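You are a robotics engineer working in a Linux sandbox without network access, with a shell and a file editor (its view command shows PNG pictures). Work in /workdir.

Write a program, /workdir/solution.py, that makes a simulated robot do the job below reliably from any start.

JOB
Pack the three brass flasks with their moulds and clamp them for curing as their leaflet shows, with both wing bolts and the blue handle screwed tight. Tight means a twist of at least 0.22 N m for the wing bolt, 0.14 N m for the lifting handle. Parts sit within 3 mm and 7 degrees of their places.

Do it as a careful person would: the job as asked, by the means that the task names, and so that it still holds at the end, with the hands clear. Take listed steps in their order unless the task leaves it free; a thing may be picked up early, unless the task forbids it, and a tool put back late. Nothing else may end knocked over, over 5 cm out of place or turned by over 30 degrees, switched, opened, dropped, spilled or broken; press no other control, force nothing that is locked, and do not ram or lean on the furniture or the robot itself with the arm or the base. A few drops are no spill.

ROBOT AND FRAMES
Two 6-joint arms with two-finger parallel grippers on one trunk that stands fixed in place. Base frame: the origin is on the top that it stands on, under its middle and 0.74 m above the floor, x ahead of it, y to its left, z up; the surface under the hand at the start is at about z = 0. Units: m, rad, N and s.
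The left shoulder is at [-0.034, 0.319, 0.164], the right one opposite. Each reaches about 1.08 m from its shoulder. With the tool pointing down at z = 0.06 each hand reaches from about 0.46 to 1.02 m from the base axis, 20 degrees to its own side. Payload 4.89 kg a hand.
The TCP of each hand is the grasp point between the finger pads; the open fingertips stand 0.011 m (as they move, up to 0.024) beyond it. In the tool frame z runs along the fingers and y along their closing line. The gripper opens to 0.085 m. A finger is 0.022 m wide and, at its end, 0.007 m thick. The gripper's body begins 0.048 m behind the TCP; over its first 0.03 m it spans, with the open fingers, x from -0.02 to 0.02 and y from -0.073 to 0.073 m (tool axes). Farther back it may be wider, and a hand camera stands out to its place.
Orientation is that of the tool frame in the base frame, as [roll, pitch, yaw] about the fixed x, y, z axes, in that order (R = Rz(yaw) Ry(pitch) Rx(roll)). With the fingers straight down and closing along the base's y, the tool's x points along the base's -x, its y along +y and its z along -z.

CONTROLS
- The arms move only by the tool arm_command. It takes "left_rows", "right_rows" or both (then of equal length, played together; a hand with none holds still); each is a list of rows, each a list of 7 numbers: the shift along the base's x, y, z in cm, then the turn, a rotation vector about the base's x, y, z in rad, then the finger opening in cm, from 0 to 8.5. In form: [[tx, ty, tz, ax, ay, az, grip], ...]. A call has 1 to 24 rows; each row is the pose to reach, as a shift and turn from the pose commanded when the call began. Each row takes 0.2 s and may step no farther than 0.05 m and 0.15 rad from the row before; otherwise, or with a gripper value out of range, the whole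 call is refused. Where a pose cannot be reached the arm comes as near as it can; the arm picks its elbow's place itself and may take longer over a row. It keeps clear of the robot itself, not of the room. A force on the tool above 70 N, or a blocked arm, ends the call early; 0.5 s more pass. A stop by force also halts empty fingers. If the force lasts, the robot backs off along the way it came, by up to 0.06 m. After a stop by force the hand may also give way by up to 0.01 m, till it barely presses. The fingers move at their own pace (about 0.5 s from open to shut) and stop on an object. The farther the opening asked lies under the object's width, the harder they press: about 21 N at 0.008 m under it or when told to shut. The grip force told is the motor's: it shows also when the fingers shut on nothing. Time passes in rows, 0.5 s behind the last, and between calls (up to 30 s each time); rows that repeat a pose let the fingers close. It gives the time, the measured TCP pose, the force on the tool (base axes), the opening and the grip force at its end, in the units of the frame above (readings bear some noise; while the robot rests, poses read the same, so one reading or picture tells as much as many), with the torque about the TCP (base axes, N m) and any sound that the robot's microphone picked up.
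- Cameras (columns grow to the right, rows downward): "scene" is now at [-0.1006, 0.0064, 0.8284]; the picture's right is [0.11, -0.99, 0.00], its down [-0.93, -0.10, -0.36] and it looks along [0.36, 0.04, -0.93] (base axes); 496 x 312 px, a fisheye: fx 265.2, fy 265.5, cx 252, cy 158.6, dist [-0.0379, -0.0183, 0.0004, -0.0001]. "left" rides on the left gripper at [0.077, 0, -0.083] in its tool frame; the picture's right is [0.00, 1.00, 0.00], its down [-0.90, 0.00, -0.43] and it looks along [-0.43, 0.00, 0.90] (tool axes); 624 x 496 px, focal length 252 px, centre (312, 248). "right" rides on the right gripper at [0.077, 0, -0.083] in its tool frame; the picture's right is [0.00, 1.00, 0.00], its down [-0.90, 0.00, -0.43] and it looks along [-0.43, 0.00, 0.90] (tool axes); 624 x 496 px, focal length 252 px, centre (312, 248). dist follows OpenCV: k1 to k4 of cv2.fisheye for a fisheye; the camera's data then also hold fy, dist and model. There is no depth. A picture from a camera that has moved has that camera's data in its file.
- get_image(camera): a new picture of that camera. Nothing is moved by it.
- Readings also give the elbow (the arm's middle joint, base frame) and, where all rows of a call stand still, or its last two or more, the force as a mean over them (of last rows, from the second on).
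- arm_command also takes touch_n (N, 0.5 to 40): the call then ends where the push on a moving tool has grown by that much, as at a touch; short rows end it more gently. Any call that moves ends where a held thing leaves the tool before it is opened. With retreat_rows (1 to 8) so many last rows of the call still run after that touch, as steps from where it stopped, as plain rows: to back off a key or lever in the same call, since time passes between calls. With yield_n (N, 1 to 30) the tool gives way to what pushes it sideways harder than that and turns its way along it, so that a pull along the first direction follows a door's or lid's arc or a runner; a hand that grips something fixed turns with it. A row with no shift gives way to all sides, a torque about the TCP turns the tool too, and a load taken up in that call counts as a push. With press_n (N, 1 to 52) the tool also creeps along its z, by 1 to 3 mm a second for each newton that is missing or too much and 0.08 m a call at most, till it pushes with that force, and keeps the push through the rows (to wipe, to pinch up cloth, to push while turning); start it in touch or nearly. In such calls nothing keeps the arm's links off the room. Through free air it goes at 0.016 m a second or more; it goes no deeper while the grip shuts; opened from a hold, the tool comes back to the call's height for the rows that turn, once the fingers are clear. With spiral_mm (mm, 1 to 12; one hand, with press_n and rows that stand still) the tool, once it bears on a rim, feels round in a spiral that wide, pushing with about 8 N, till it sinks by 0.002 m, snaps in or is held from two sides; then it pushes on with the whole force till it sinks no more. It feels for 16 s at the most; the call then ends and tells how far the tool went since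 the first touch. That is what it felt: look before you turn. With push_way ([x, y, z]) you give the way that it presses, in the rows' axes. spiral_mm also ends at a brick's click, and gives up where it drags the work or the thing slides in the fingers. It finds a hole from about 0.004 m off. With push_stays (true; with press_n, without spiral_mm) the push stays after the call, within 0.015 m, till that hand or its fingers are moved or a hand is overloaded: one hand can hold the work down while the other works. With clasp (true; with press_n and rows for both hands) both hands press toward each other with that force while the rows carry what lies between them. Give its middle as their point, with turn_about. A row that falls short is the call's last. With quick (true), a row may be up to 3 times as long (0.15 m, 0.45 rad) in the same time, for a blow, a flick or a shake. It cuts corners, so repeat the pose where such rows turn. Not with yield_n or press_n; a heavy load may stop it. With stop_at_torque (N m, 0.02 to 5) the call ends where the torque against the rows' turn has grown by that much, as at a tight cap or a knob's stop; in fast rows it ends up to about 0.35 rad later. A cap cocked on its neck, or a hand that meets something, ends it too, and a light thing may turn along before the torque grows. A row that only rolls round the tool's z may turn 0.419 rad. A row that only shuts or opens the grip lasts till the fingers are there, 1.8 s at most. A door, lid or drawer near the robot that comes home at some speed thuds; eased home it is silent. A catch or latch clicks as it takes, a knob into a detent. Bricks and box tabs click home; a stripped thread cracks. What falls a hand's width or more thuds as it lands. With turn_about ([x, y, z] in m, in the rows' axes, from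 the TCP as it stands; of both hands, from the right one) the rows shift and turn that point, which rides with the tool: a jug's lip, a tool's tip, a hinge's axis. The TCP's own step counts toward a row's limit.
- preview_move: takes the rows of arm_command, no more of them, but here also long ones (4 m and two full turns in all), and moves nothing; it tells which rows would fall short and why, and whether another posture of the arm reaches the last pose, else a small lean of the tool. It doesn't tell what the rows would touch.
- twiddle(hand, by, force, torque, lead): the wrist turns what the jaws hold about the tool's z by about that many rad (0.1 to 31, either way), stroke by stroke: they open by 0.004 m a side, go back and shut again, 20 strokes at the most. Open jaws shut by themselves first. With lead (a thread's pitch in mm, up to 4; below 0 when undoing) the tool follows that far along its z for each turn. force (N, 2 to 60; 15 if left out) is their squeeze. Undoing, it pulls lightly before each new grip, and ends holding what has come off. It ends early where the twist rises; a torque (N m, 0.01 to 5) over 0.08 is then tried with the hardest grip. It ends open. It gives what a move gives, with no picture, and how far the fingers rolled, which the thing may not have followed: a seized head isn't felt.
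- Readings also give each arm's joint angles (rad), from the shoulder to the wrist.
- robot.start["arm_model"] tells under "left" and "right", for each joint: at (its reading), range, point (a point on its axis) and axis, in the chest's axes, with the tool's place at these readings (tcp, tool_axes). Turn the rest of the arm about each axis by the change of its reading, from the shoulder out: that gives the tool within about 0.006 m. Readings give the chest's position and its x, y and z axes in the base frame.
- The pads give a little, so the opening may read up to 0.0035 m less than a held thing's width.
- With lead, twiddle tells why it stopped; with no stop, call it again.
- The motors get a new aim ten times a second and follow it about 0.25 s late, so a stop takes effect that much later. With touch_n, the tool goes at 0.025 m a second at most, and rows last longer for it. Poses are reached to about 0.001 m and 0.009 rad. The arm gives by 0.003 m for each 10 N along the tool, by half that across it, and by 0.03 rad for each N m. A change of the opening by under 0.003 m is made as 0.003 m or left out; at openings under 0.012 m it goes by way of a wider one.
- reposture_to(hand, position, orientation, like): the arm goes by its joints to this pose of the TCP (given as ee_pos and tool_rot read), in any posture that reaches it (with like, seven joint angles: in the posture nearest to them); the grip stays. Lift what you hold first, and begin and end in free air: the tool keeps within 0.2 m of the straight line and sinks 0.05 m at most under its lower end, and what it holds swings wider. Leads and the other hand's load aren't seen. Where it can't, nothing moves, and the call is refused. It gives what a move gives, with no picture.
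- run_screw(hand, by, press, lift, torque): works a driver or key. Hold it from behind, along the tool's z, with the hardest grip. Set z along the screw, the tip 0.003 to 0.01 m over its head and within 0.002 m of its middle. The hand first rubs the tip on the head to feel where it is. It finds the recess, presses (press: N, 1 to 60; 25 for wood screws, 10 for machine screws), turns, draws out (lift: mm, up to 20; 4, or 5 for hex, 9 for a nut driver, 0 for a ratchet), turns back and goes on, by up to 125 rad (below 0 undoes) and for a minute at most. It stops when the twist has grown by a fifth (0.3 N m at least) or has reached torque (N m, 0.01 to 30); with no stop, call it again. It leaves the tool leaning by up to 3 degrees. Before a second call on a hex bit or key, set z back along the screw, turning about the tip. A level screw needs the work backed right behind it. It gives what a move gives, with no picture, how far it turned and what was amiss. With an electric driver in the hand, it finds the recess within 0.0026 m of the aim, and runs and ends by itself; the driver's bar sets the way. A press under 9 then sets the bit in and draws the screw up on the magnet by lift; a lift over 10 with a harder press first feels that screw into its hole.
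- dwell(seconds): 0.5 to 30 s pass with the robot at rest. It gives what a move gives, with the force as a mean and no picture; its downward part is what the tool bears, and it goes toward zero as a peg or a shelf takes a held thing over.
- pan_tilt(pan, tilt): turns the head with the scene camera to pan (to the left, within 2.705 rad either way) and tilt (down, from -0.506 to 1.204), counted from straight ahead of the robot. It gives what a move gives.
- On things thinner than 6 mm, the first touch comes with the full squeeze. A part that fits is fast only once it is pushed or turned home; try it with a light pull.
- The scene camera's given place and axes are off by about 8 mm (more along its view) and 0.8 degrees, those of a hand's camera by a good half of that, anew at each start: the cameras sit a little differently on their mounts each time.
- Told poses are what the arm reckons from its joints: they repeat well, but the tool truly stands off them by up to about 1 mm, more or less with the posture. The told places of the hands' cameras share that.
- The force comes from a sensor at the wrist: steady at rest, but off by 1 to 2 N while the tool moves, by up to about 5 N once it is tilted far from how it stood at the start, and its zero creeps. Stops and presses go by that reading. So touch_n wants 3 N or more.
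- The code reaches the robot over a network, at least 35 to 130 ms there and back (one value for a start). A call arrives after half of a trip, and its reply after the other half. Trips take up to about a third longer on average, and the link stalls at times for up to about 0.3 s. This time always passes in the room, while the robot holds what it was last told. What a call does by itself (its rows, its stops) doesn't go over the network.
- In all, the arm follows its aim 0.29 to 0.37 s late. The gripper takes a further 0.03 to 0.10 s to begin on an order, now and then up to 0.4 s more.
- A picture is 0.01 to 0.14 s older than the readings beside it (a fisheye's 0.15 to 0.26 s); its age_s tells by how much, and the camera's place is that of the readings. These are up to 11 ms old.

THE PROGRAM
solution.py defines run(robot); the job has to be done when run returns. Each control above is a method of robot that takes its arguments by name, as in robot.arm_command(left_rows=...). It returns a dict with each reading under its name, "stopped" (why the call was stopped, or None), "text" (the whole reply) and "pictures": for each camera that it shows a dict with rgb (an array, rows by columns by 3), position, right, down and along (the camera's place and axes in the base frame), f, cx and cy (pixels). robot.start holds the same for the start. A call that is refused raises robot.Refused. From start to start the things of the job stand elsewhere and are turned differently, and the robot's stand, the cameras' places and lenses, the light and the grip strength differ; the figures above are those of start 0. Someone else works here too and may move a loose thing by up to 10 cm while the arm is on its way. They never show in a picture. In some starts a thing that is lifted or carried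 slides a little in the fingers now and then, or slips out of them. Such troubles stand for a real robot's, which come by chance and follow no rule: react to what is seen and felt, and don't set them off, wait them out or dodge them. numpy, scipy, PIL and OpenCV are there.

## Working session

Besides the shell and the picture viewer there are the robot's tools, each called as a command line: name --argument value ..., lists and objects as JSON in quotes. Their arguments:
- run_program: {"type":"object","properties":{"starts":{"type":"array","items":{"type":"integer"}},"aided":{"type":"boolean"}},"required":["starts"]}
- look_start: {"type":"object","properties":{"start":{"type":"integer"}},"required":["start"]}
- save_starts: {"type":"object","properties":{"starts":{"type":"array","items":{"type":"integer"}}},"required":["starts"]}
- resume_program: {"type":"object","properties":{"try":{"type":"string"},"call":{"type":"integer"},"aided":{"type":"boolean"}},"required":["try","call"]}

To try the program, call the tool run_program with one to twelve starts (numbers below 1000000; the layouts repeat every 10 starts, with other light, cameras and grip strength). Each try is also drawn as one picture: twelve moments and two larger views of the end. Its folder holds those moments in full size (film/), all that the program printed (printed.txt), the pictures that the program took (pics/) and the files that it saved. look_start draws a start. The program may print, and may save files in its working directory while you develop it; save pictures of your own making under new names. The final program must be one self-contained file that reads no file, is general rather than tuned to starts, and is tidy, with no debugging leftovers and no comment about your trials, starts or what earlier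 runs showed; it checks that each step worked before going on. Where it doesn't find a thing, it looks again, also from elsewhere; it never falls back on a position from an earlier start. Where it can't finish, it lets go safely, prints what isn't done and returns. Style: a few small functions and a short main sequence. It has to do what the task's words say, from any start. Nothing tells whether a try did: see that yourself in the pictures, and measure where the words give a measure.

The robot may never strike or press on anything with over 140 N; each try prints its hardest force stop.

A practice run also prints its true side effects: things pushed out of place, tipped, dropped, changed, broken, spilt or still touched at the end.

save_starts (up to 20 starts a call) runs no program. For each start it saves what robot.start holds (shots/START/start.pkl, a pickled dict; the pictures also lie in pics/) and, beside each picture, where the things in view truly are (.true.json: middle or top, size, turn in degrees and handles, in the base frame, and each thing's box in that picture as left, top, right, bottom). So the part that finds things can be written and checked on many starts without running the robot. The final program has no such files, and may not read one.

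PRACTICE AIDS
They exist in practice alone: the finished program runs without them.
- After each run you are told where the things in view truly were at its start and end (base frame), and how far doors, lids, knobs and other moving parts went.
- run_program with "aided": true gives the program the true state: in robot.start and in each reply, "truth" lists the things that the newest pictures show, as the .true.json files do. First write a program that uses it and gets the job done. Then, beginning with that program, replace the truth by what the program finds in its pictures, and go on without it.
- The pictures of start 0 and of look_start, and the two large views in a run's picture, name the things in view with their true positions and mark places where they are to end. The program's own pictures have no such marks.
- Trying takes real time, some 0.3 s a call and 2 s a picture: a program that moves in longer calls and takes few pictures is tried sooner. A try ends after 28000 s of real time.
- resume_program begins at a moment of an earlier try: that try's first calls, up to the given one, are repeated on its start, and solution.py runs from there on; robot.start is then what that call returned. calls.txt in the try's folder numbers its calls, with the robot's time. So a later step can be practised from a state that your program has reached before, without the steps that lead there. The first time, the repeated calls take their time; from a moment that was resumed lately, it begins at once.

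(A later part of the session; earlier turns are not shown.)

View /workdir/tmp/v.png

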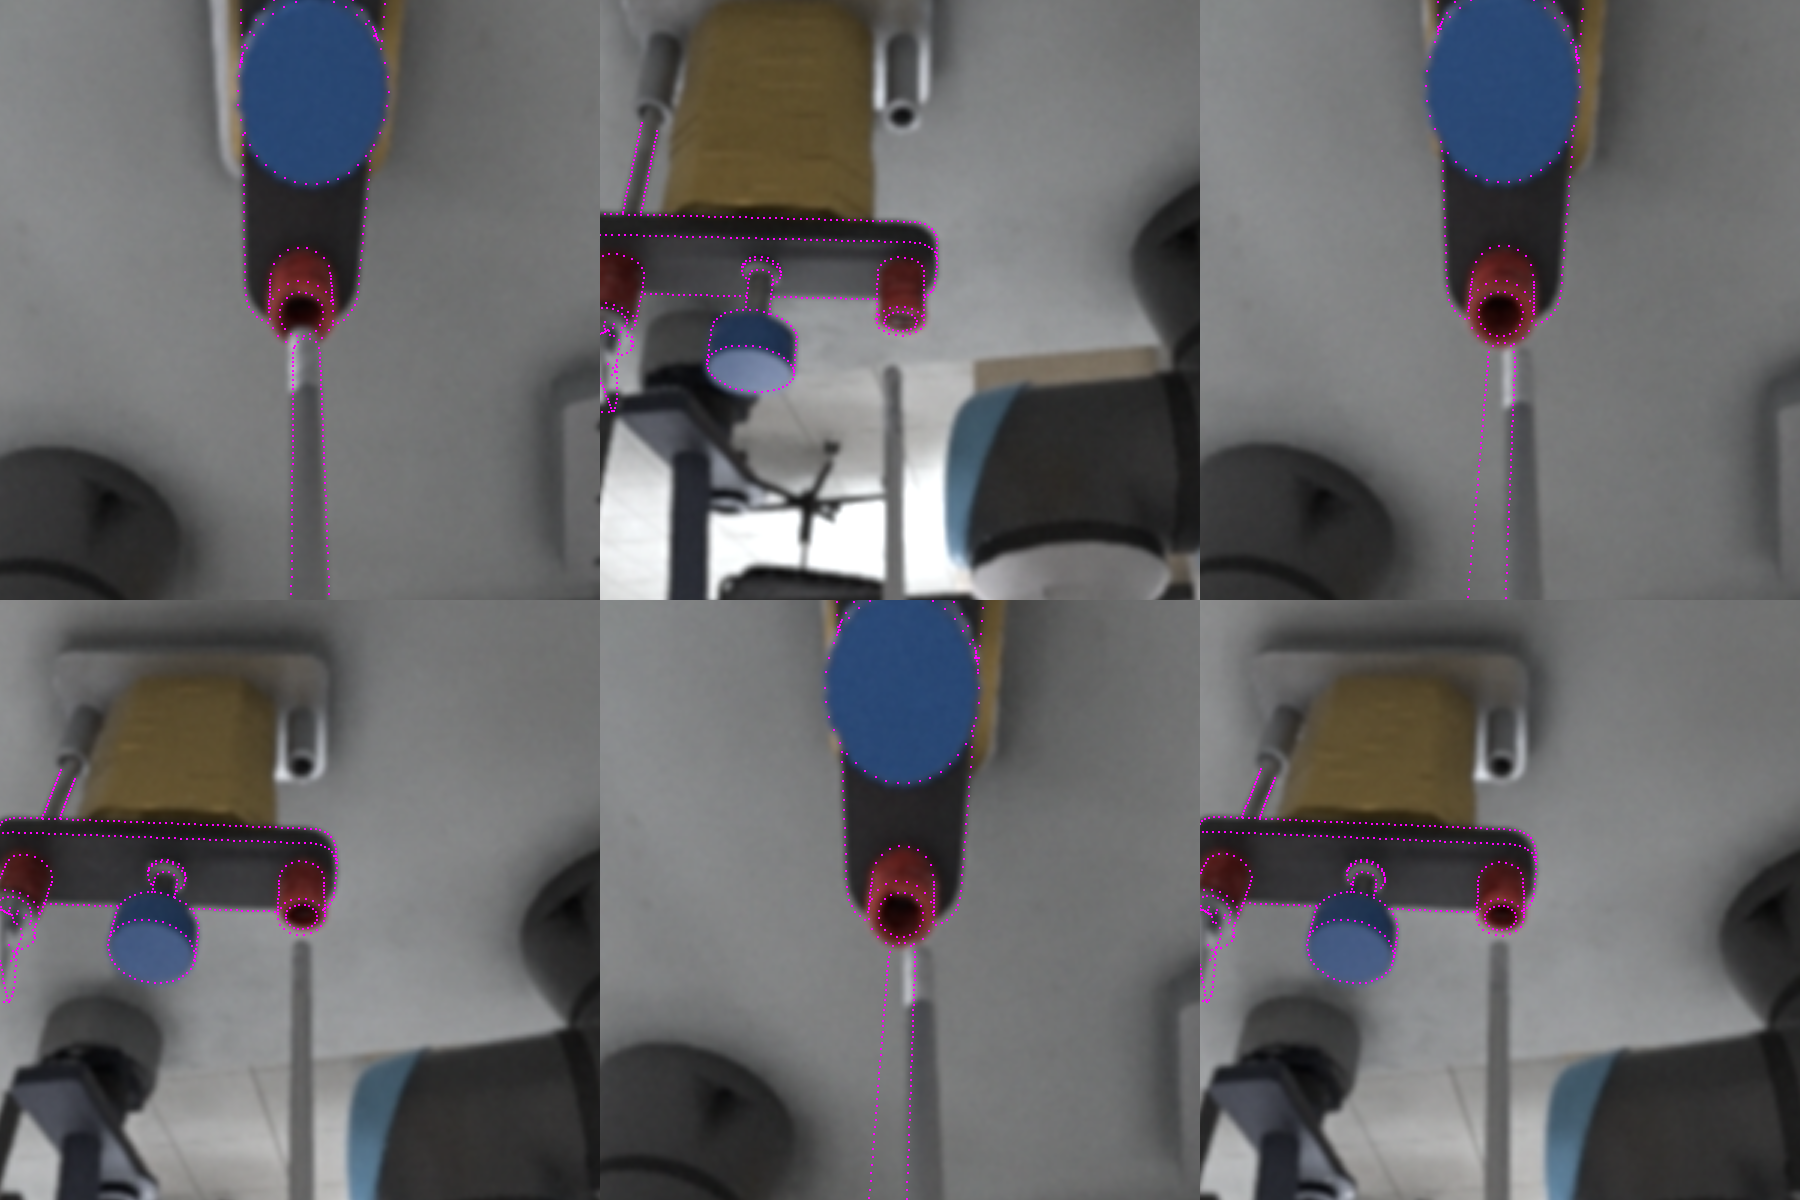

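```bash
cd /workdir/dev; wc -l p*.py hooks.py; cat p1_geometry.py p2_shapes.py
```

```text
  157 p1_geometry.py
  120 p2_shapes.py
  250 p3_vision.py
  248 p4_motion.py
  112 p5_survey.py
  473 p6_job.py
   18 probe_body.py
   99 hooks.py
 1477 total
"""Packs three dental flasks and clamps them, as the FLASK CLAMP leaflet shows.

Parts are found and measured by fitting edge models to the hand cameras' pictures; the same
models serve to plan grasps and paths. Poses are 4 x 4 matrices in the base frame, in metres.
"""
import collections
import contextlib
import copy
import functools
import itertools

import cv2
import numpy as np
from scipy.spatial.distance import cdist
from scipy.spatial.transform import Rotation

MM = 0.001
DEG = np.pi / 180
UP = np.array([0.0, 0.0, 1.0])


class Failed(Exception):
    """A step did not work."""


class NoWay(Failed):
    """The arm cannot get there safely."""


# ---------------------------------------------------------------- geometry

def shift(x=0.0, y=0.0, z=0.0):
    pose = np.eye(4)
    pose[:3, 3] = x, y, z
    return pose


def turn(axis, angle):
    i, j = {"x": (1, 2), "y": (2, 0), "z": (0, 1)}[axis]
    pose = np.eye(4)
    pose[i, i] = pose[j, j] = np.cos(angle)
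    pose[j, i], pose[i, j] = np.sin(angle), -np.sin(angle)
    return pose


def twist(step):
    """The pose of a six-vector: a shift and a rotation vector."""
    pose = shift(*step[:3])
    pose[:3, :3] = Rotation.from_rotvec(step[3:6]).as_matrix()
    return pose


def moved(pose, step):
    """The pose shifted, and turned about its own origin, along the base's axes."""
    return shift(*pose[:3, 3]) @ twist(step) @ shift(*-pose[:3, 3]) @ pose


def offset(start, end):
    """The six-vector that moves one pose to another."""
    return np.r_[end[:3, 3] - start[:3, 3], Rotation.from_matrix(end[:3, :3] @ start[:3, :3].T).as_rotvec()]


def apply(pose, points):
    return points @ pose[:3, :3].T + pose[:3, 3]


def carried(pose, spheres):
    return np.c_[apply(pose, spheres[:, :3]), spheres[:, 3]]


def grown(spheres, margin):
    return spheres + [0, 0, 0, margin]


def heading(pose):
    return np.arctan2(pose[1, 0], pose[0, 0])


def unit(vectors):
    return vectors / np.maximum(norm(vectors, axis=-1, keepdims=True), 1e-12)


def pointing_down(yaw, tilt=0.0):
    """Tool axes with the camera on the side of yaw and the fingertips tilted away from it."""
    return turn("z", yaw) @ turn("y", tilt) @ turn("x", np.pi)


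norm, inv = np.linalg.norm, np.linalg.inv


# ---------------------------------------------------------------- the arms

SHOULDER = np.array([0.06, -0.42, 0.164])
UPPER_ARM, FOREARM, SIDE_OFFSET, WRIST, TOOL = 0.425, 0.392, 0.134, 0.1, 0.242
TOOL_AT_ZERO = np.array([[-1.0, 0, 0, 0], [0, 0, 1, TOOL], [0, 1, 0, 0], [0, 0, 0, 1]])
MIRROR = {"right": np.eye(4), "left": np.diag([1.0, -1, 1, 1])}
JOINT_LOW = np.array([-2.0, -1.5, 0.25, -1.0, 0.5, -2.98])
JOINT_HIGH = np.array([2.0, 1.85, 2.8, 4.6, 2.64, 2.98])


def forward(side, joints):
    """The tool's pose, and spheres (x, y, z, radius) round the arm's links."""
    shoulder = MIRROR[side] @ shift(*SHOULDER) @ turn("z", joints[0]) @ turn("y", joints[1])
    elbow = shoulder @ shift(z=UPPER_ARM) @ turn("y", joints[2])
    wrist = elbow @ shift(z=FOREARM) @ turn("y", -joints[3])
    tool = wrist @ shift(WRIST, SIDE_OFFSET) @ turn("x", -joints[4]) @ turn("y", joints[5]) @ TOOL_AT_ZERO
    return tool @ MIRROR[side], np.vstack([carried(*link) for link in zip((shoulder, elbow, wrist), LINKS)])


def inverse(side, pose):
    """The joint angles for a pose of the tool, elbow up; None where it is out of reach."""
    centre = shift(*-SHOULDER) @ MIRROR[side] @ pose @ MIRROR[side] @ inv(TOOL_AT_ZERO)
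    radius = norm(centre[:2, 3])
    if radius < SIDE_OFFSET + 0.02:
        return None
    pan = np.arctan2(centre[1, 3], centre[0, 3]) - np.arcsin(SIDE_OFFSET / radius)
    local = turn("z", -pan) @ centre
    pitch = np.arctan2(-local[0, 1], -local[2, 1])
    out, up = local[0, 3] - WRIST * np.cos(pitch), local[2, 3] + WRIST * np.sin(pitch)
    cosine = (out ** 2 + up ** 2 - UPPER_ARM ** 2 - FOREARM ** 2) / (2 * UPPER_ARM * FOREARM)
    bend = np.arccos(np.clip(cosine, -1, 1))
    lift = np.arctan2(out, up) - np.arctan2(FOREARM * np.sin(bend), UPPER_ARM + FOREARM * cosine)
    joints = np.array([pan, lift, bend, lift + bend - pitch, np.arccos(np.clip(local[1, 1], -1, 1)),
                       np.arctan2(-local[1, 0], local[1, 2])])
    return joints if (joints > JOINT_LOW).all() and (joints < JOINT_HIGH).all() else None


def beads(start, end, count):
    """Spheres in a row, from and to (x, y, z, radius) in mm."""
    return np.linspace(start, end, count) * MM


LINKS = [np.vstack([beads((0, 40, 0, 62), (0, 150, 0, 62), 4), beads((0, 138, 50, 50), (0, 138, 400, 50), 8)]),
         np.vstack([beads((0, 10, 0, 60), (0, 150, 0, 60), 4), beads((0, 7, 50, 42), (0, 7, 390, 42), 9)]),
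         np.vstack([beads((0, -15, 0, 42), (0, 130, 0, 42), 5), beads((-20, 134, 0, 42), (110, 134, 0, 42), 5)])]


def fingertip(opening):
    """How far the fingertips stand beyond the TCP."""
    return np.sqrt(0.0575 ** 2 - (opening / 2 - 0.0056) ** 2) - 0.033


@functools.lru_cache
def hand_spheres(opening):
    """Spheres round the fingers, their links, the gripper's body and the camera, in the tool frame."""
    gap, tip = opening / 2 / MM, fingertip(opening) / MM
    knuckle, elbow = (gap + 25, tip - 51), (55 + min(gap, 25) * 0.3, -60 - gap * 0.55)
    rows = [beads((0, 0, -118, 40), (0, 0, -260, 42), 7), beads((0, -22, -72, 21), (0, 22, -72, 21), 3),
            beads((81, -5, -97, 22), (81, 5, -97, 22), 2), beads((45, 0, -118, 9), (62, 0, -110, 9), 2),
            beads((-42, 0, -92, 19), (-42, 0, -110, 19), 2)]
    for s in (-1, 1):
        rows += [beads((x, s * (gap + 3.5), tip - 3, 3.5), (x, s * (gap + 3.5), tip - 36, 3.5), 6) for x in (-8, 0, 8)]
        for x in (-1, 1):
            rows += [beads((7 * x, s * (gap + 9), tip - 12, 4.5), (9 * x, s * (gap + 10), tip - 44, 6), 5),
                     beads((11 * x, s * knuckle[0], knuckle[1], 8), (11 * x, s * elbow[0], elbow[1], 8), 5),
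                     beads((12 * x, s * (gap + 7), tip - 50, 8), (12 * x, s * 13, -78, 8), 4)]
    return np.vstack(rows)


# ---------------------------------------------------------------- the parts, in mm

def rounded(a, b, r):
    angles = np.concatenate([np.linspace(k, k + 1, 5) for k in range(4)]) * np.pi / 2
    corners = np.repeat([[1, 1], [-1, 1], [-1, -1], [1, -1]], 5, axis=0) * [a - r, b - r]
    return corners + r * np.c_[np.cos(angles), np.sin(angles)]


def circle(r, x=0.0, count=20):
    angles = np.arange(count) * 2 * np.pi / count
    return np.c_[x + r * np.cos(angles), r * np.sin(angles)]


def prism(outline, low, high=None, axes=(0, 1, 2)):
    """The two end faces of an extruded outline; with one height, the rim of a hole or a pocket."""
    return np.array([np.c_[outline, np.full(len(outline), z)][:, axes] for z in (low, high) if z is not None]) * MM


def planes_of(faces):
    """Twenty side planes and two end planes (normal, -distance) of a convex prism."""
    low, high = faces
    axis = unit(high[0] - low[0])
    sides = unit(np.cross(np.roll(low, -1, axis=0) - low, axis))
    sides *= np.sign(((low - low.mean(0)) * sides).sum())
    pick = np.arange(20) % len(low)
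    normals, corners = np.vstack([sides[pick], -axis, axis]), np.vstack([low[pick], low[0], high[0]])
    return np.c_[normals, -(normals * corners).sum(1)]


def edges_of(faces):
    """Rows of: point, tangent, the normals of the two faces that meet there, 1 if it shows only as an outline."""
    first, ahead = faces[0], np.roll(faces, -1, axis=1)
    if len(faces) == 1:
        lines = [(first, ahead[0], UP, UP, 0)]
    else:
        normals = planes_of(faces)[:, :3]
        sides = normals[:len(first)]
        lines = [(first, ahead[0], sides, normals[20], 0), (faces[1], ahead[1], sides, normals[21], 0),
                 (first, faces[1], sides, np.roll(sides, 1, axis=0), 1)]
    rows = []
    for *vectors, smooth in lines:
        for start, end, one, other in zip(*np.broadcast_arrays(*vectors)):
            count = max(1, round(norm(end - start) / 0.0025))
            rows += [np.r_[start + (k + 0.5) / count * (end - start), unit(end - start), one, other, smooth]
                     for k in range(count)]
    return np.array(rows)


class Kind:
    """A sort of part: its shape and colour, its width between the jaws and how low the fingertips may go."""

    def __init__(self, name, colour, prisms, width=0.0, tip=0.0, hollow=False, is_round=False):
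        self.name, self.colour, self.hollow, self.is_round = name, np.array(colour), hollow, is_round
        self.width, self.tip = width * MM, tip * MM
        self.solids = np.array([planes_of(faces) for faces in prisms if len(faces) == 2])
        self.edges = np.vstack([edges_of(faces) for faces in prisms])
        self.points = self.edges[:, :3]


class Thing:
    def __init__(self, kind, pose):
        self.kind, self.pose = kind, pose

    @property
    def solids(self):
        return self.kind.solids @ inv(self.pose)

    @property
    def points(self):
        return apply(self.pose, self.kind.points)

    @property
    def place(self):
        return self.pose[:3, 3]


def as_one(things):
    """Several things as one rigid kind, whose frame is the base frame."""
    kind, edges = copy.copy(things[0].kind), []
    for thing in things:
        vectors = thing.kind.edges[:, 3:12].reshape(-1, 3) @ thing.pose[:3, :3].T
        edges.append(np.c_[thing.points, vectors.reshape(-1, 9), thing.kind.edges[:, 12]])
    kind.solids, kind.edges = np.vstack([thing.solids for thing in things]), np.vstack(edges)
    kind.points = kind.edges[:, :3]
    return kind


OCTAGON = np.array([(45.8, -8.1), (45.8, 8.1), (27.8, 23.9), (-27.8, 23.9),
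                    (-45.8, 8.1), (-45.8, -8.1), (-27.8, -23.9), (27.8, -23.9)])
POCKET = rounded(25.3, 15.2, 8.9)
WING = np.array([(-8.2, 132), (8.2, 132), (21.8, 145), (21.8, 152), (19.6, 154.2), (-19.6, 154.2), (-21.8, 152), (-21.8, 145)])
POSTS, RACK_HOLES, PINS = (-60, 60), (-52.2, 52.2), (-38.5, 38.5)
BRASS, STEEL = (-0.25, 0.8, -0.17), (0.0, 0.0, 0.0)

BASE = Kind("base", STEEL, [prism(rounded(73.8, 35.9, 11.7), 0, 14), prism(POCKET, 14)]
            + [prism(circle(9, x), 14, 62.4) for x in POSTS] + [prism(circle(6.6, x), 62.4) for x in POSTS])
LOWER = Kind("lower half", BRASS, [prism(OCTAGON, 3.1, 18.8), prism(rounded(30.8, 20.7, 13.2), 18.8)]
             + [prism(circle(2.4, x, 8), 18.8, 29.3) for x in PINS], width=48, tip=5)
UPPER = Kind("upper half", BRASS, [prism(OCTAGON, 0, 17.9), prism(rounded(29.9, 19.9, 12.5), 17.9)]
             + [prism(circle(2.8, x, 8), 17.9) for x in PINS], width=48, tip=3, hollow=True)
LID = Kind("lid", BRASS, [prism(OCTAGON, 3.8, 12.1), prism(POCKET, 12.1)], width=48, tip=4.2)
FLASK = (LOWER, UPPER, LID)
MOULD = [prism(rounded(29.65, 19.5, 12.6), 2, 18.7), prism(rounded(28.15, 18, 11.1), 20.7)]
MOULDS = [Kind(f"{name} mould", colour, MOULD, width=38.5, tip=13)
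          for name, colour in (("yellow", (0.0, 0.95, -0.28)), ("blue", (0.0, -0.39, 0.08)), ("pink", (0.15, 0.44, 0.16)))]
PLATE = Kind("pressure plate", (-0.8, 0.0, 0.0), [prism(rounded(74.5, 18.8, 10.7), 3.2, 14.1), prism(circle(4.4, 0, 12), 14.1)]
             + [prism(circle(5.9, x, 12), 14.1, 20) for x in POSTS] + [prism(circle(4.5, x, 12), 20) for x in POSTS],
             width=38, tip=4.5)
SPRING = Kind("spring", (-0.4, 1.0, 0.45), [prism(circle(10), 0, 25.6), prism(circle(6.8), 25.6)],
              width=20, tip=9, is_round=True)
HANDLE = Kind("handle", (-0.4, -1.1, 0.0), [prism(circle(17.2), 41.3, 58), prism(circle(5, 0, 12), 11.5, 41.3),
                                            prism(circle(8.3), 7.5, 9.1), prism(circle(3.8, 0, 12), 0, 7.5)],
              width=34, tip=42, is_round=True)
SHAFT = Kind("bolt's shaft", STEEL, [prism(circle(3.8, 0, 12), 0, 130)])
BOLT = Kind("wing bolt", STEEL, [prism(WING, -2.9, 2.9, axes=(2, 0, 1)), prism(circle(6, 0, 12), 132, 145.5),
                                 prism(circle(10.7), 130, 132), prism(circle(3.8, 0, 12), 0, 130)], width=44, tip=142)
RACK = Kind("rack", STEEL, [prism(rounded(70.1, 22.2, 4.3), 0, 33.6)]
            + [prism(circle(4.3, x, 12), 33.6) for x in (0, *RACK_HOLES)])
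```

```bash
cd /workdir/dev; cat p3_vision.py
```

```text
# ---------------------------------------------------------------- seeing

CAMERA = shift(0.0768, 0, -0.0831) @ turn("y", -0.4443) @ turn("z", np.pi / 2)

# How far a pose is trusted before a fit: shifts and turns along the thing's own axes.
UPRIGHT = np.array([0.005, 0.005, 1e-5, 1e-4, 1e-4, 0.1])
LEANING = np.array([0.004, 0.004, 2e-4, 0.02, 0.02, 0.1])
LOOSE = np.array([0.004, 0.004, 0.004, 0.05, 0.05, 0.05])
AS_GRIPPED = np.array([0.004, 5e-4, 1e-5, 0.005, 1e-4, 0.005])
SLIPPED = np.array([0.004, 5e-4, 0.004, 0.005, 0.1, 0.005])
MOUNT = np.array([0.008, 0.008, 0.008, 0.015, 0.015, 0.015, 0.001])


class View:
    """A picture of a hand camera. `mount` is its arm's correction: six for the camera, one for the table's height."""

    def __init__(self, picture, mount, opening):
        rgb = np.log(cv2.GaussianBlur(picture["rgb"].astype("f4"), (0, 0), 0.6) + 12)
        red, green, blue = cv2.split(rgb)
        self.colours = np.dstack([(red + green + blue) / 3, (red - blue) * 1.2, (red + blue - 2 * green) * 0.6])
        self.focus, self.centre, self.mount = picture["f"], np.array([picture["cx"], picture["cy"]]), mount
        self.told = shift(*picture["position"])
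        self.told[:3, :3] = Rotation.from_matrix(np.c_[picture["right"], picture["down"], picture["along"]]).as_matrix()
        self.clear = np.zeros(red.shape, "u1")
        self.clear[4:-4, 4:-4] = 1
        spheres = hand_spheres(opening)
        for point, radius in zip(apply(inv(CAMERA @ twist(mount)), spheres[:, :3]), spheres[:, 3]):
            if point[2] > radius + 0.005:
                pixel = np.int32(self.centre + self.focus * point[:2] / point[2])
                cv2.circle(self.clear, pixel.tolist(), int(self.focus * radius / point[2]) + 2, 0, -1)
        plain = self.colours[::4, ::4][self.clear[::4, ::4] > 0]
        self.colours -= np.median(plain, axis=0)

    @property
    def pose(self):
        return shift(z=self.mount[6]) @ self.told @ twist(self.mount)

    @property
    def tool(self):
        return shift(z=self.mount[6]) @ self.told @ inv(CAMERA)

    def pixels(self, points):
        local = apply(inv(self.pose), points)
        return (self.centre + self.focus * local[..., :2] / np.maximum(local[..., 2:], 1e-3)).astype("f4")

    def shows(self, points):
        return cv2.remap(self.clear, np.atleast_2d(self.pixels(points))[None], None, cv2.INTER_NEAREST)[0] > 0


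def hidden(solids, points, eye, skin):
    """Which points have a solid, thinned by skin, between them and the eye."""
    near = solids[..., :3] @ points.T + solids[..., 3:] + skin
    far = (solids[..., :3] @ eye + solids[..., 3] + skin)[..., None]
    crossing = near / np.where(near == far, 1e-12, near - far)
    enter = np.where(near > 0, np.where(far > 0, 2, crossing), 0).max(1)
    leave = np.where(far > 0, np.where(near > 0, -1, crossing), 1).min(1)
    return (enter < leave).any(0)


def visible_edges(view, thing, scene):
    """The indices of the thing's edge points that the view should show."""
    edges, eye = thing.kind.edges, view.pose[:3, 3]
    own_eye = apply(inv(thing.pose), eye)
    facing = [((own_eye - edges[:, :3]) * edges[:, k:k + 3]).sum(1) > 0 for k in (6, 9)]
    points = thing.points
    index = np.flatnonzero(np.where(edges[:, 12] > 0, facing[0] ^ facing[1], facing[0] | facing[1]) & view.shows(points))
    index = index[~hidden(thing.kind.solids, edges[index, :3], own_eye, 3e-4)]
    ray = unit(eye - points.mean(0))
    for other in scene:
        if other is not thing and len(index) and norm(np.cross(other.place - points.mean(0), ray)) < 0.2:
            index = index[~hidden(other.solids, points[index], eye, 2e-4)]
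    return index


def match_edges(view, points, tangents, reach):
    """Looks across each edge for a step in colour; gives the normals, the steps' offsets and their strengths."""
    pixels = view.pixels(points)
    along = unit(view.pixels(points + tangents * MM) - pixels)
    across = along[:, ::-1] * [1, -1]
    steps = np.arange(-reach - 1, reach + 1.01, 0.5)
    grid = pixels[:, None, None] + steps[:, None, None] * across[:, None, None] \
        + np.array([[-1.5], [0], [1.5]]) * along[:, None, None]
    samples = cv2.remap(view.colours, grid.reshape(len(points), -1, 2).astype("f4"), None, cv2.INTER_CUBIC,
                        borderMode=cv2.BORDER_REPLICATE).reshape(len(points), -1, 3, 3).mean(2)
    slope = norm(samples[:, 2:] - samples[:, :-2], axis=2)
    before, here, after, steps = slope[:, :-2], slope[:, 1:-1], slope[:, 2:], steps[2:-2]
    peaks = here * ((here >= before) & (here > after))
    best = np.arange(len(points)), np.argmax(np.sqrt(peaks) * np.exp(-0.8 * (steps / reach) ** 2), axis=1)
    between = (before - after)[best] / np.minimum((before - 2 * here + after)[best], -1e-6)
    return across, steps[best[1]] + 0.25 * np.clip(between, -1, 1), peaks[best]


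def matches(view, thing, index, reach):
    """Offsets (px) and strengths of the picture's edges, and how they change with the thing's pose and the mount."""
    own, camera = thing.kind.edges[index], view.pose
    points = apply(thing.pose, own[:, :3])
    across, offsets, strengths = match_edges(view, points, own[:, 3:6] @ thing.pose[:3, :3].T, reach)
    local = apply(inv(camera), points)
    in_camera = np.c_[across, -(across * local[:, :2]).sum(1) / local[:, 2]] * view.focus / local[:, 2:]
    in_base = in_camera @ camera[:3, :3].T
    in_thing = in_base @ thing.pose[:3, :3]
    return offsets, strengths, np.c_[in_thing, np.cross(own[:, :3] - thing.kind.points.mean(0), in_thing),
                                     -in_camera, -np.cross(local, in_camera), -in_base[:, 2]]


def fit(views, things, trust, scene=(), reaches=(7, 7, 5, 4, 3, 2, 2), mount=None):
    """Moves the things, and the camera's mount if given, till their edges lie on those in the views."""
    starts, count = [thing.pose for thing in things], 6 * len(things)
    stiffness = np.r_[np.tile(trust, len(things)), MOUNT * (1e-6 if mount is None else 1)] ** -2.0
    state = np.r_[np.zeros(count), np.zeros(7) if mount is None else mount]
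    for turn_no, reach in enumerate(reaches):
        if turn_no % 3 == 0:
            seen = [(view, k, visible_edges(view, thing, scene)) for view in views for k, thing in enumerate(things)]
        normal, pull = np.diag(stiffness), -stiffness * state
        for view, k, index in seen:
            if len(index) >= 8:
                offsets, strengths, slopes = matches(view, things[k], index, reach)
                weights = strengths ** 2 / (strengths ** 2 + 0.05 ** 2) / (1 + (offsets / (0.3 * reach)) ** 2)
                columns = np.r_[6 * k:6 * k + 6, count:count + 7]
                normal[np.ix_(columns, columns)] += slopes.T @ (slopes * weights[:, None])
                pull[columns] += slopes.T @ (weights * offsets)
        state += np.linalg.solve(normal, pull)
        for thing, start, step in zip(things, starts, state[:count].reshape(-1, 6)):
            middle = thing.kind.points.mean(0)
            thing.pose = start @ shift(*middle) @ twist(step) @ shift(*-middle)
        if mount is not None:
            mount[:] = state[count:]


def support(views, thing, scene=()):
    """The share of the thing's edges that the views bear out, 0 to 1; near views count most."""
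    found = total = 0.0
    for view in views:
        index = visible_edges(view, thing, scene)
        if len(index) >= 8:
            offsets, strengths, slopes = matches(view, thing, index, 2)
            weights = (slopes[:, :3] ** 2).sum(1)
            found += weights @ (np.minimum(strengths / 0.06, 1) * np.exp(-offsets ** 2))
            total += weights.sum()
    return found / max(total, 1e-9)


# ---------------------------------------------------------------- finding

CELL = 0.002
TABLE = np.stack(np.meshgrid(np.arange(0.0, 0.68, CELL), np.arange(-0.82, 0.32, CELL), indexing="ij"), axis=-1)


def mosaic(views, height):
    """The views seen from above at a height and blended: colours, and edges as doubled-angle vectors."""
    points = np.dstack([TABLE, np.full(TABLE.shape[:2], height)])
    total, weights = 0.0, 1e-3
    for view in views:
        pixels, rays = view.pixels(points), view.pose[:3, 3] - points
        colours = cv2.remap(view.colours, pixels, None, cv2.INTER_LINEAR)
        dx, dy = (cv2.Sobel(colours, cv2.CV_32F, *order, scale=0.125) for order in ((0, 1), (1, 0)))
        edges = np.dstack([(dx ** 2 - dy ** 2).sum(2), (2 * dx * dy).sum(2)])
        edges /= (dx ** 2 + dy ** 2).sum(2, keepdims=True) + 0.03 ** 2
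        weight = cv2.remap(view.clear, pixels, None, cv2.INTER_NEAREST) * (rays[..., 2] / (rays ** 2).sum(2)) ** 6
        total, weights = total + np.dstack([colours, edges]) * weight[..., None], weights + weight
    blend = (total / weights[..., None]).astype("f4")
    return blend[..., :3], cv2.GaussianBlur(blend[..., 3:], (0, 0), 0.9)


def correlate(image, points, values):
    """For each cell, the mean of image x values at the points around it."""
    cells = np.round(points / CELL).astype(int)
    half = np.abs(cells).max()
    kernel = np.zeros((2 * half + 1, 2 * half + 1), "f4")
    np.add.at(kernel, tuple((cells + half).T), values / len(points))
    return cv2.filter2D(image, -1, kernel, borderType=cv2.BORDER_CONSTANT)


def proposals(views, kind, rest, count):
    """The likeliest poses of a kind that lies as `rest` does, each with how well its colour agrees."""
    edges = kind.edges[(kind.edges[:, 12] == 0) & (np.maximum(kind.edges[:, 6:9] @ rest[2, :3], kind.edges[:, 9:12] @ rest[2, :3]) > 0.5)]
    points, tangents = apply(rest, edges[:, :3]), edges[:, 3:6] @ rest[:3, :3].T
    height = points[norm(points[:, :2], axis=1).argmax(), 2]
    level = np.abs(points[:, 2] - height) < 0.008
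    points, angles = points[level, :2], 2 * np.arctan2(tangents[level, 1], tangents[level, 0])
    colours, steps = mosaic(views, height)
    spread = np.r_[0.4, [0.12 + 0.22 * norm(kind.colour[1:])] * 2]
    alike = np.exp(-0.5 * (((colours - kind.colour) / spread) ** 2).sum(2)).astype("f4")
    scores, tints, yaws = [], [], np.arange(0, np.pi, np.pi if kind.is_round else 10 * DEG)
    for yaw in yaws:
        turned = points @ turn("z", yaw)[:2, :2].T
        tint = correlate(alike, turned * 0.92, 1.0)
        if not kind.is_round:
            middle = correlate(alike, turned * 0.3, 1.0)
            tint *= 1 - middle if kind.hollow else np.sqrt(np.abs(middle))
        outline = correlate(steps[..., 0].copy(), turned, -np.cos(angles + 2 * yaw)) \
            + correlate(steps[..., 1].copy(), turned, -np.sin(angles + 2 * yaw))
        scores.append(outline * tint)
        tints.append(tint)
    scores = np.array(scores)
    best = scores.max(0)
    peaks = np.argwhere((best == cv2.dilate(best, np.ones((15, 15)))) & (best > 0.02))
    found = []
    for i, j in sorted(peaks, key=lambda cell: -best[tuple(cell)])[:count]:
        k = scores[:, i, j].argmax()
        found.append((Thing(kind, shift(*TABLE[i, j]) @ turn("z", yaws[k] - np.pi) @ rest), tints[k][i, j]))
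    return found


IN_RACK = {HANDLE: shift(z=0.027), BOLT: shift(z=0.004)}


def identify(views, kinds, scene=(), least=0.33):
    """Finds things of the listed kinds clear of those in the scene; each place goes to the kind that fits it best."""
    rated = []
    for kind in dict.fromkeys(kinds):
        for thing, tint in proposals(views, kind, IN_RACK.get(kind, np.eye(4)), 7 if kind.colour[1] > 0.7 else 4):
            fit(views, [thing], UPRIGHT, scene, reaches=(5, 5, 4, 3, 2))
            rated.append((support(views, thing, scene) * min(1.0, tint / 0.45), thing))
    found, wanted = [], list(kinds)
    for score, thing in sorted(rated, key=lambda pair: -pair[0]):
        if score > least and thing.kind in wanted and all(norm((thing.place - other.place)[:2]) > 0.025
                                                          for other in [*scene, *found]):
            found.append(thing)
            wanted.remove(thing.kind)
    return found


def best_fit(views, kind, poses, trust, scene):
    """The thing that the views bear out best, fitted from each of the poses, and its support."""
    things = [Thing(kind, pose) for pose in poses]
    for thing in things:
        fit(views, [thing], trust, scene)
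    return max(((thing, support(views, thing, scene)) for thing in things), key=lambda pair: pair[1])


def rack_round(views, handle):
    """The grey rack shows poorly from afar, so it is sought round the blue handle that stands in its middle."""
    poses = [shift(*handle.place[:2]) @ turn("z", -yaw) for yaw in np.arange(0, np.pi, 10 * DEG)]
    return best_fit(views, RACK, poses, UPRIGHT * [0.3, 0.3, 1, 1, 1, 1], [handle])


def boundary(brightness, middle, yaws, least):
    """The nearest long straight edge on the table beyond `least`, as a frame on it with x pointing outward."""
    gaps, along = np.meshgrid(np.arange(least, least + 0.25, CELL), np.arange(-0.14, 0.14, 0.005), indexing="ij")
    frames, steps = [shift(*middle) @ turn("z", yaw) for yaw in yaws], []
    for frame in frames:
        cells = (apply(frame, np.dstack([gaps, along, 0 * gaps]))[..., :2] - TABLE[0, 0]) / CELL
        band = cv2.remap(brightness, cells[..., ::-1].astype("f4"), None, cv2.INTER_LINEAR, borderMode=cv2.BORDER_REPLICATE)
        steps.append(np.abs(np.median(band[2:] - band[:-2], axis=1)))
    strongest = np.max(steps, axis=0)
    peaks = np.flatnonzero((strongest > 0.5 * strongest.max()) & (strongest >= np.roll(strongest, -1)))
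    return frames[np.argmax(steps, axis=0)[peaks[0]]] @ shift(x=gaps[peaks[0] + 1, 0])
```

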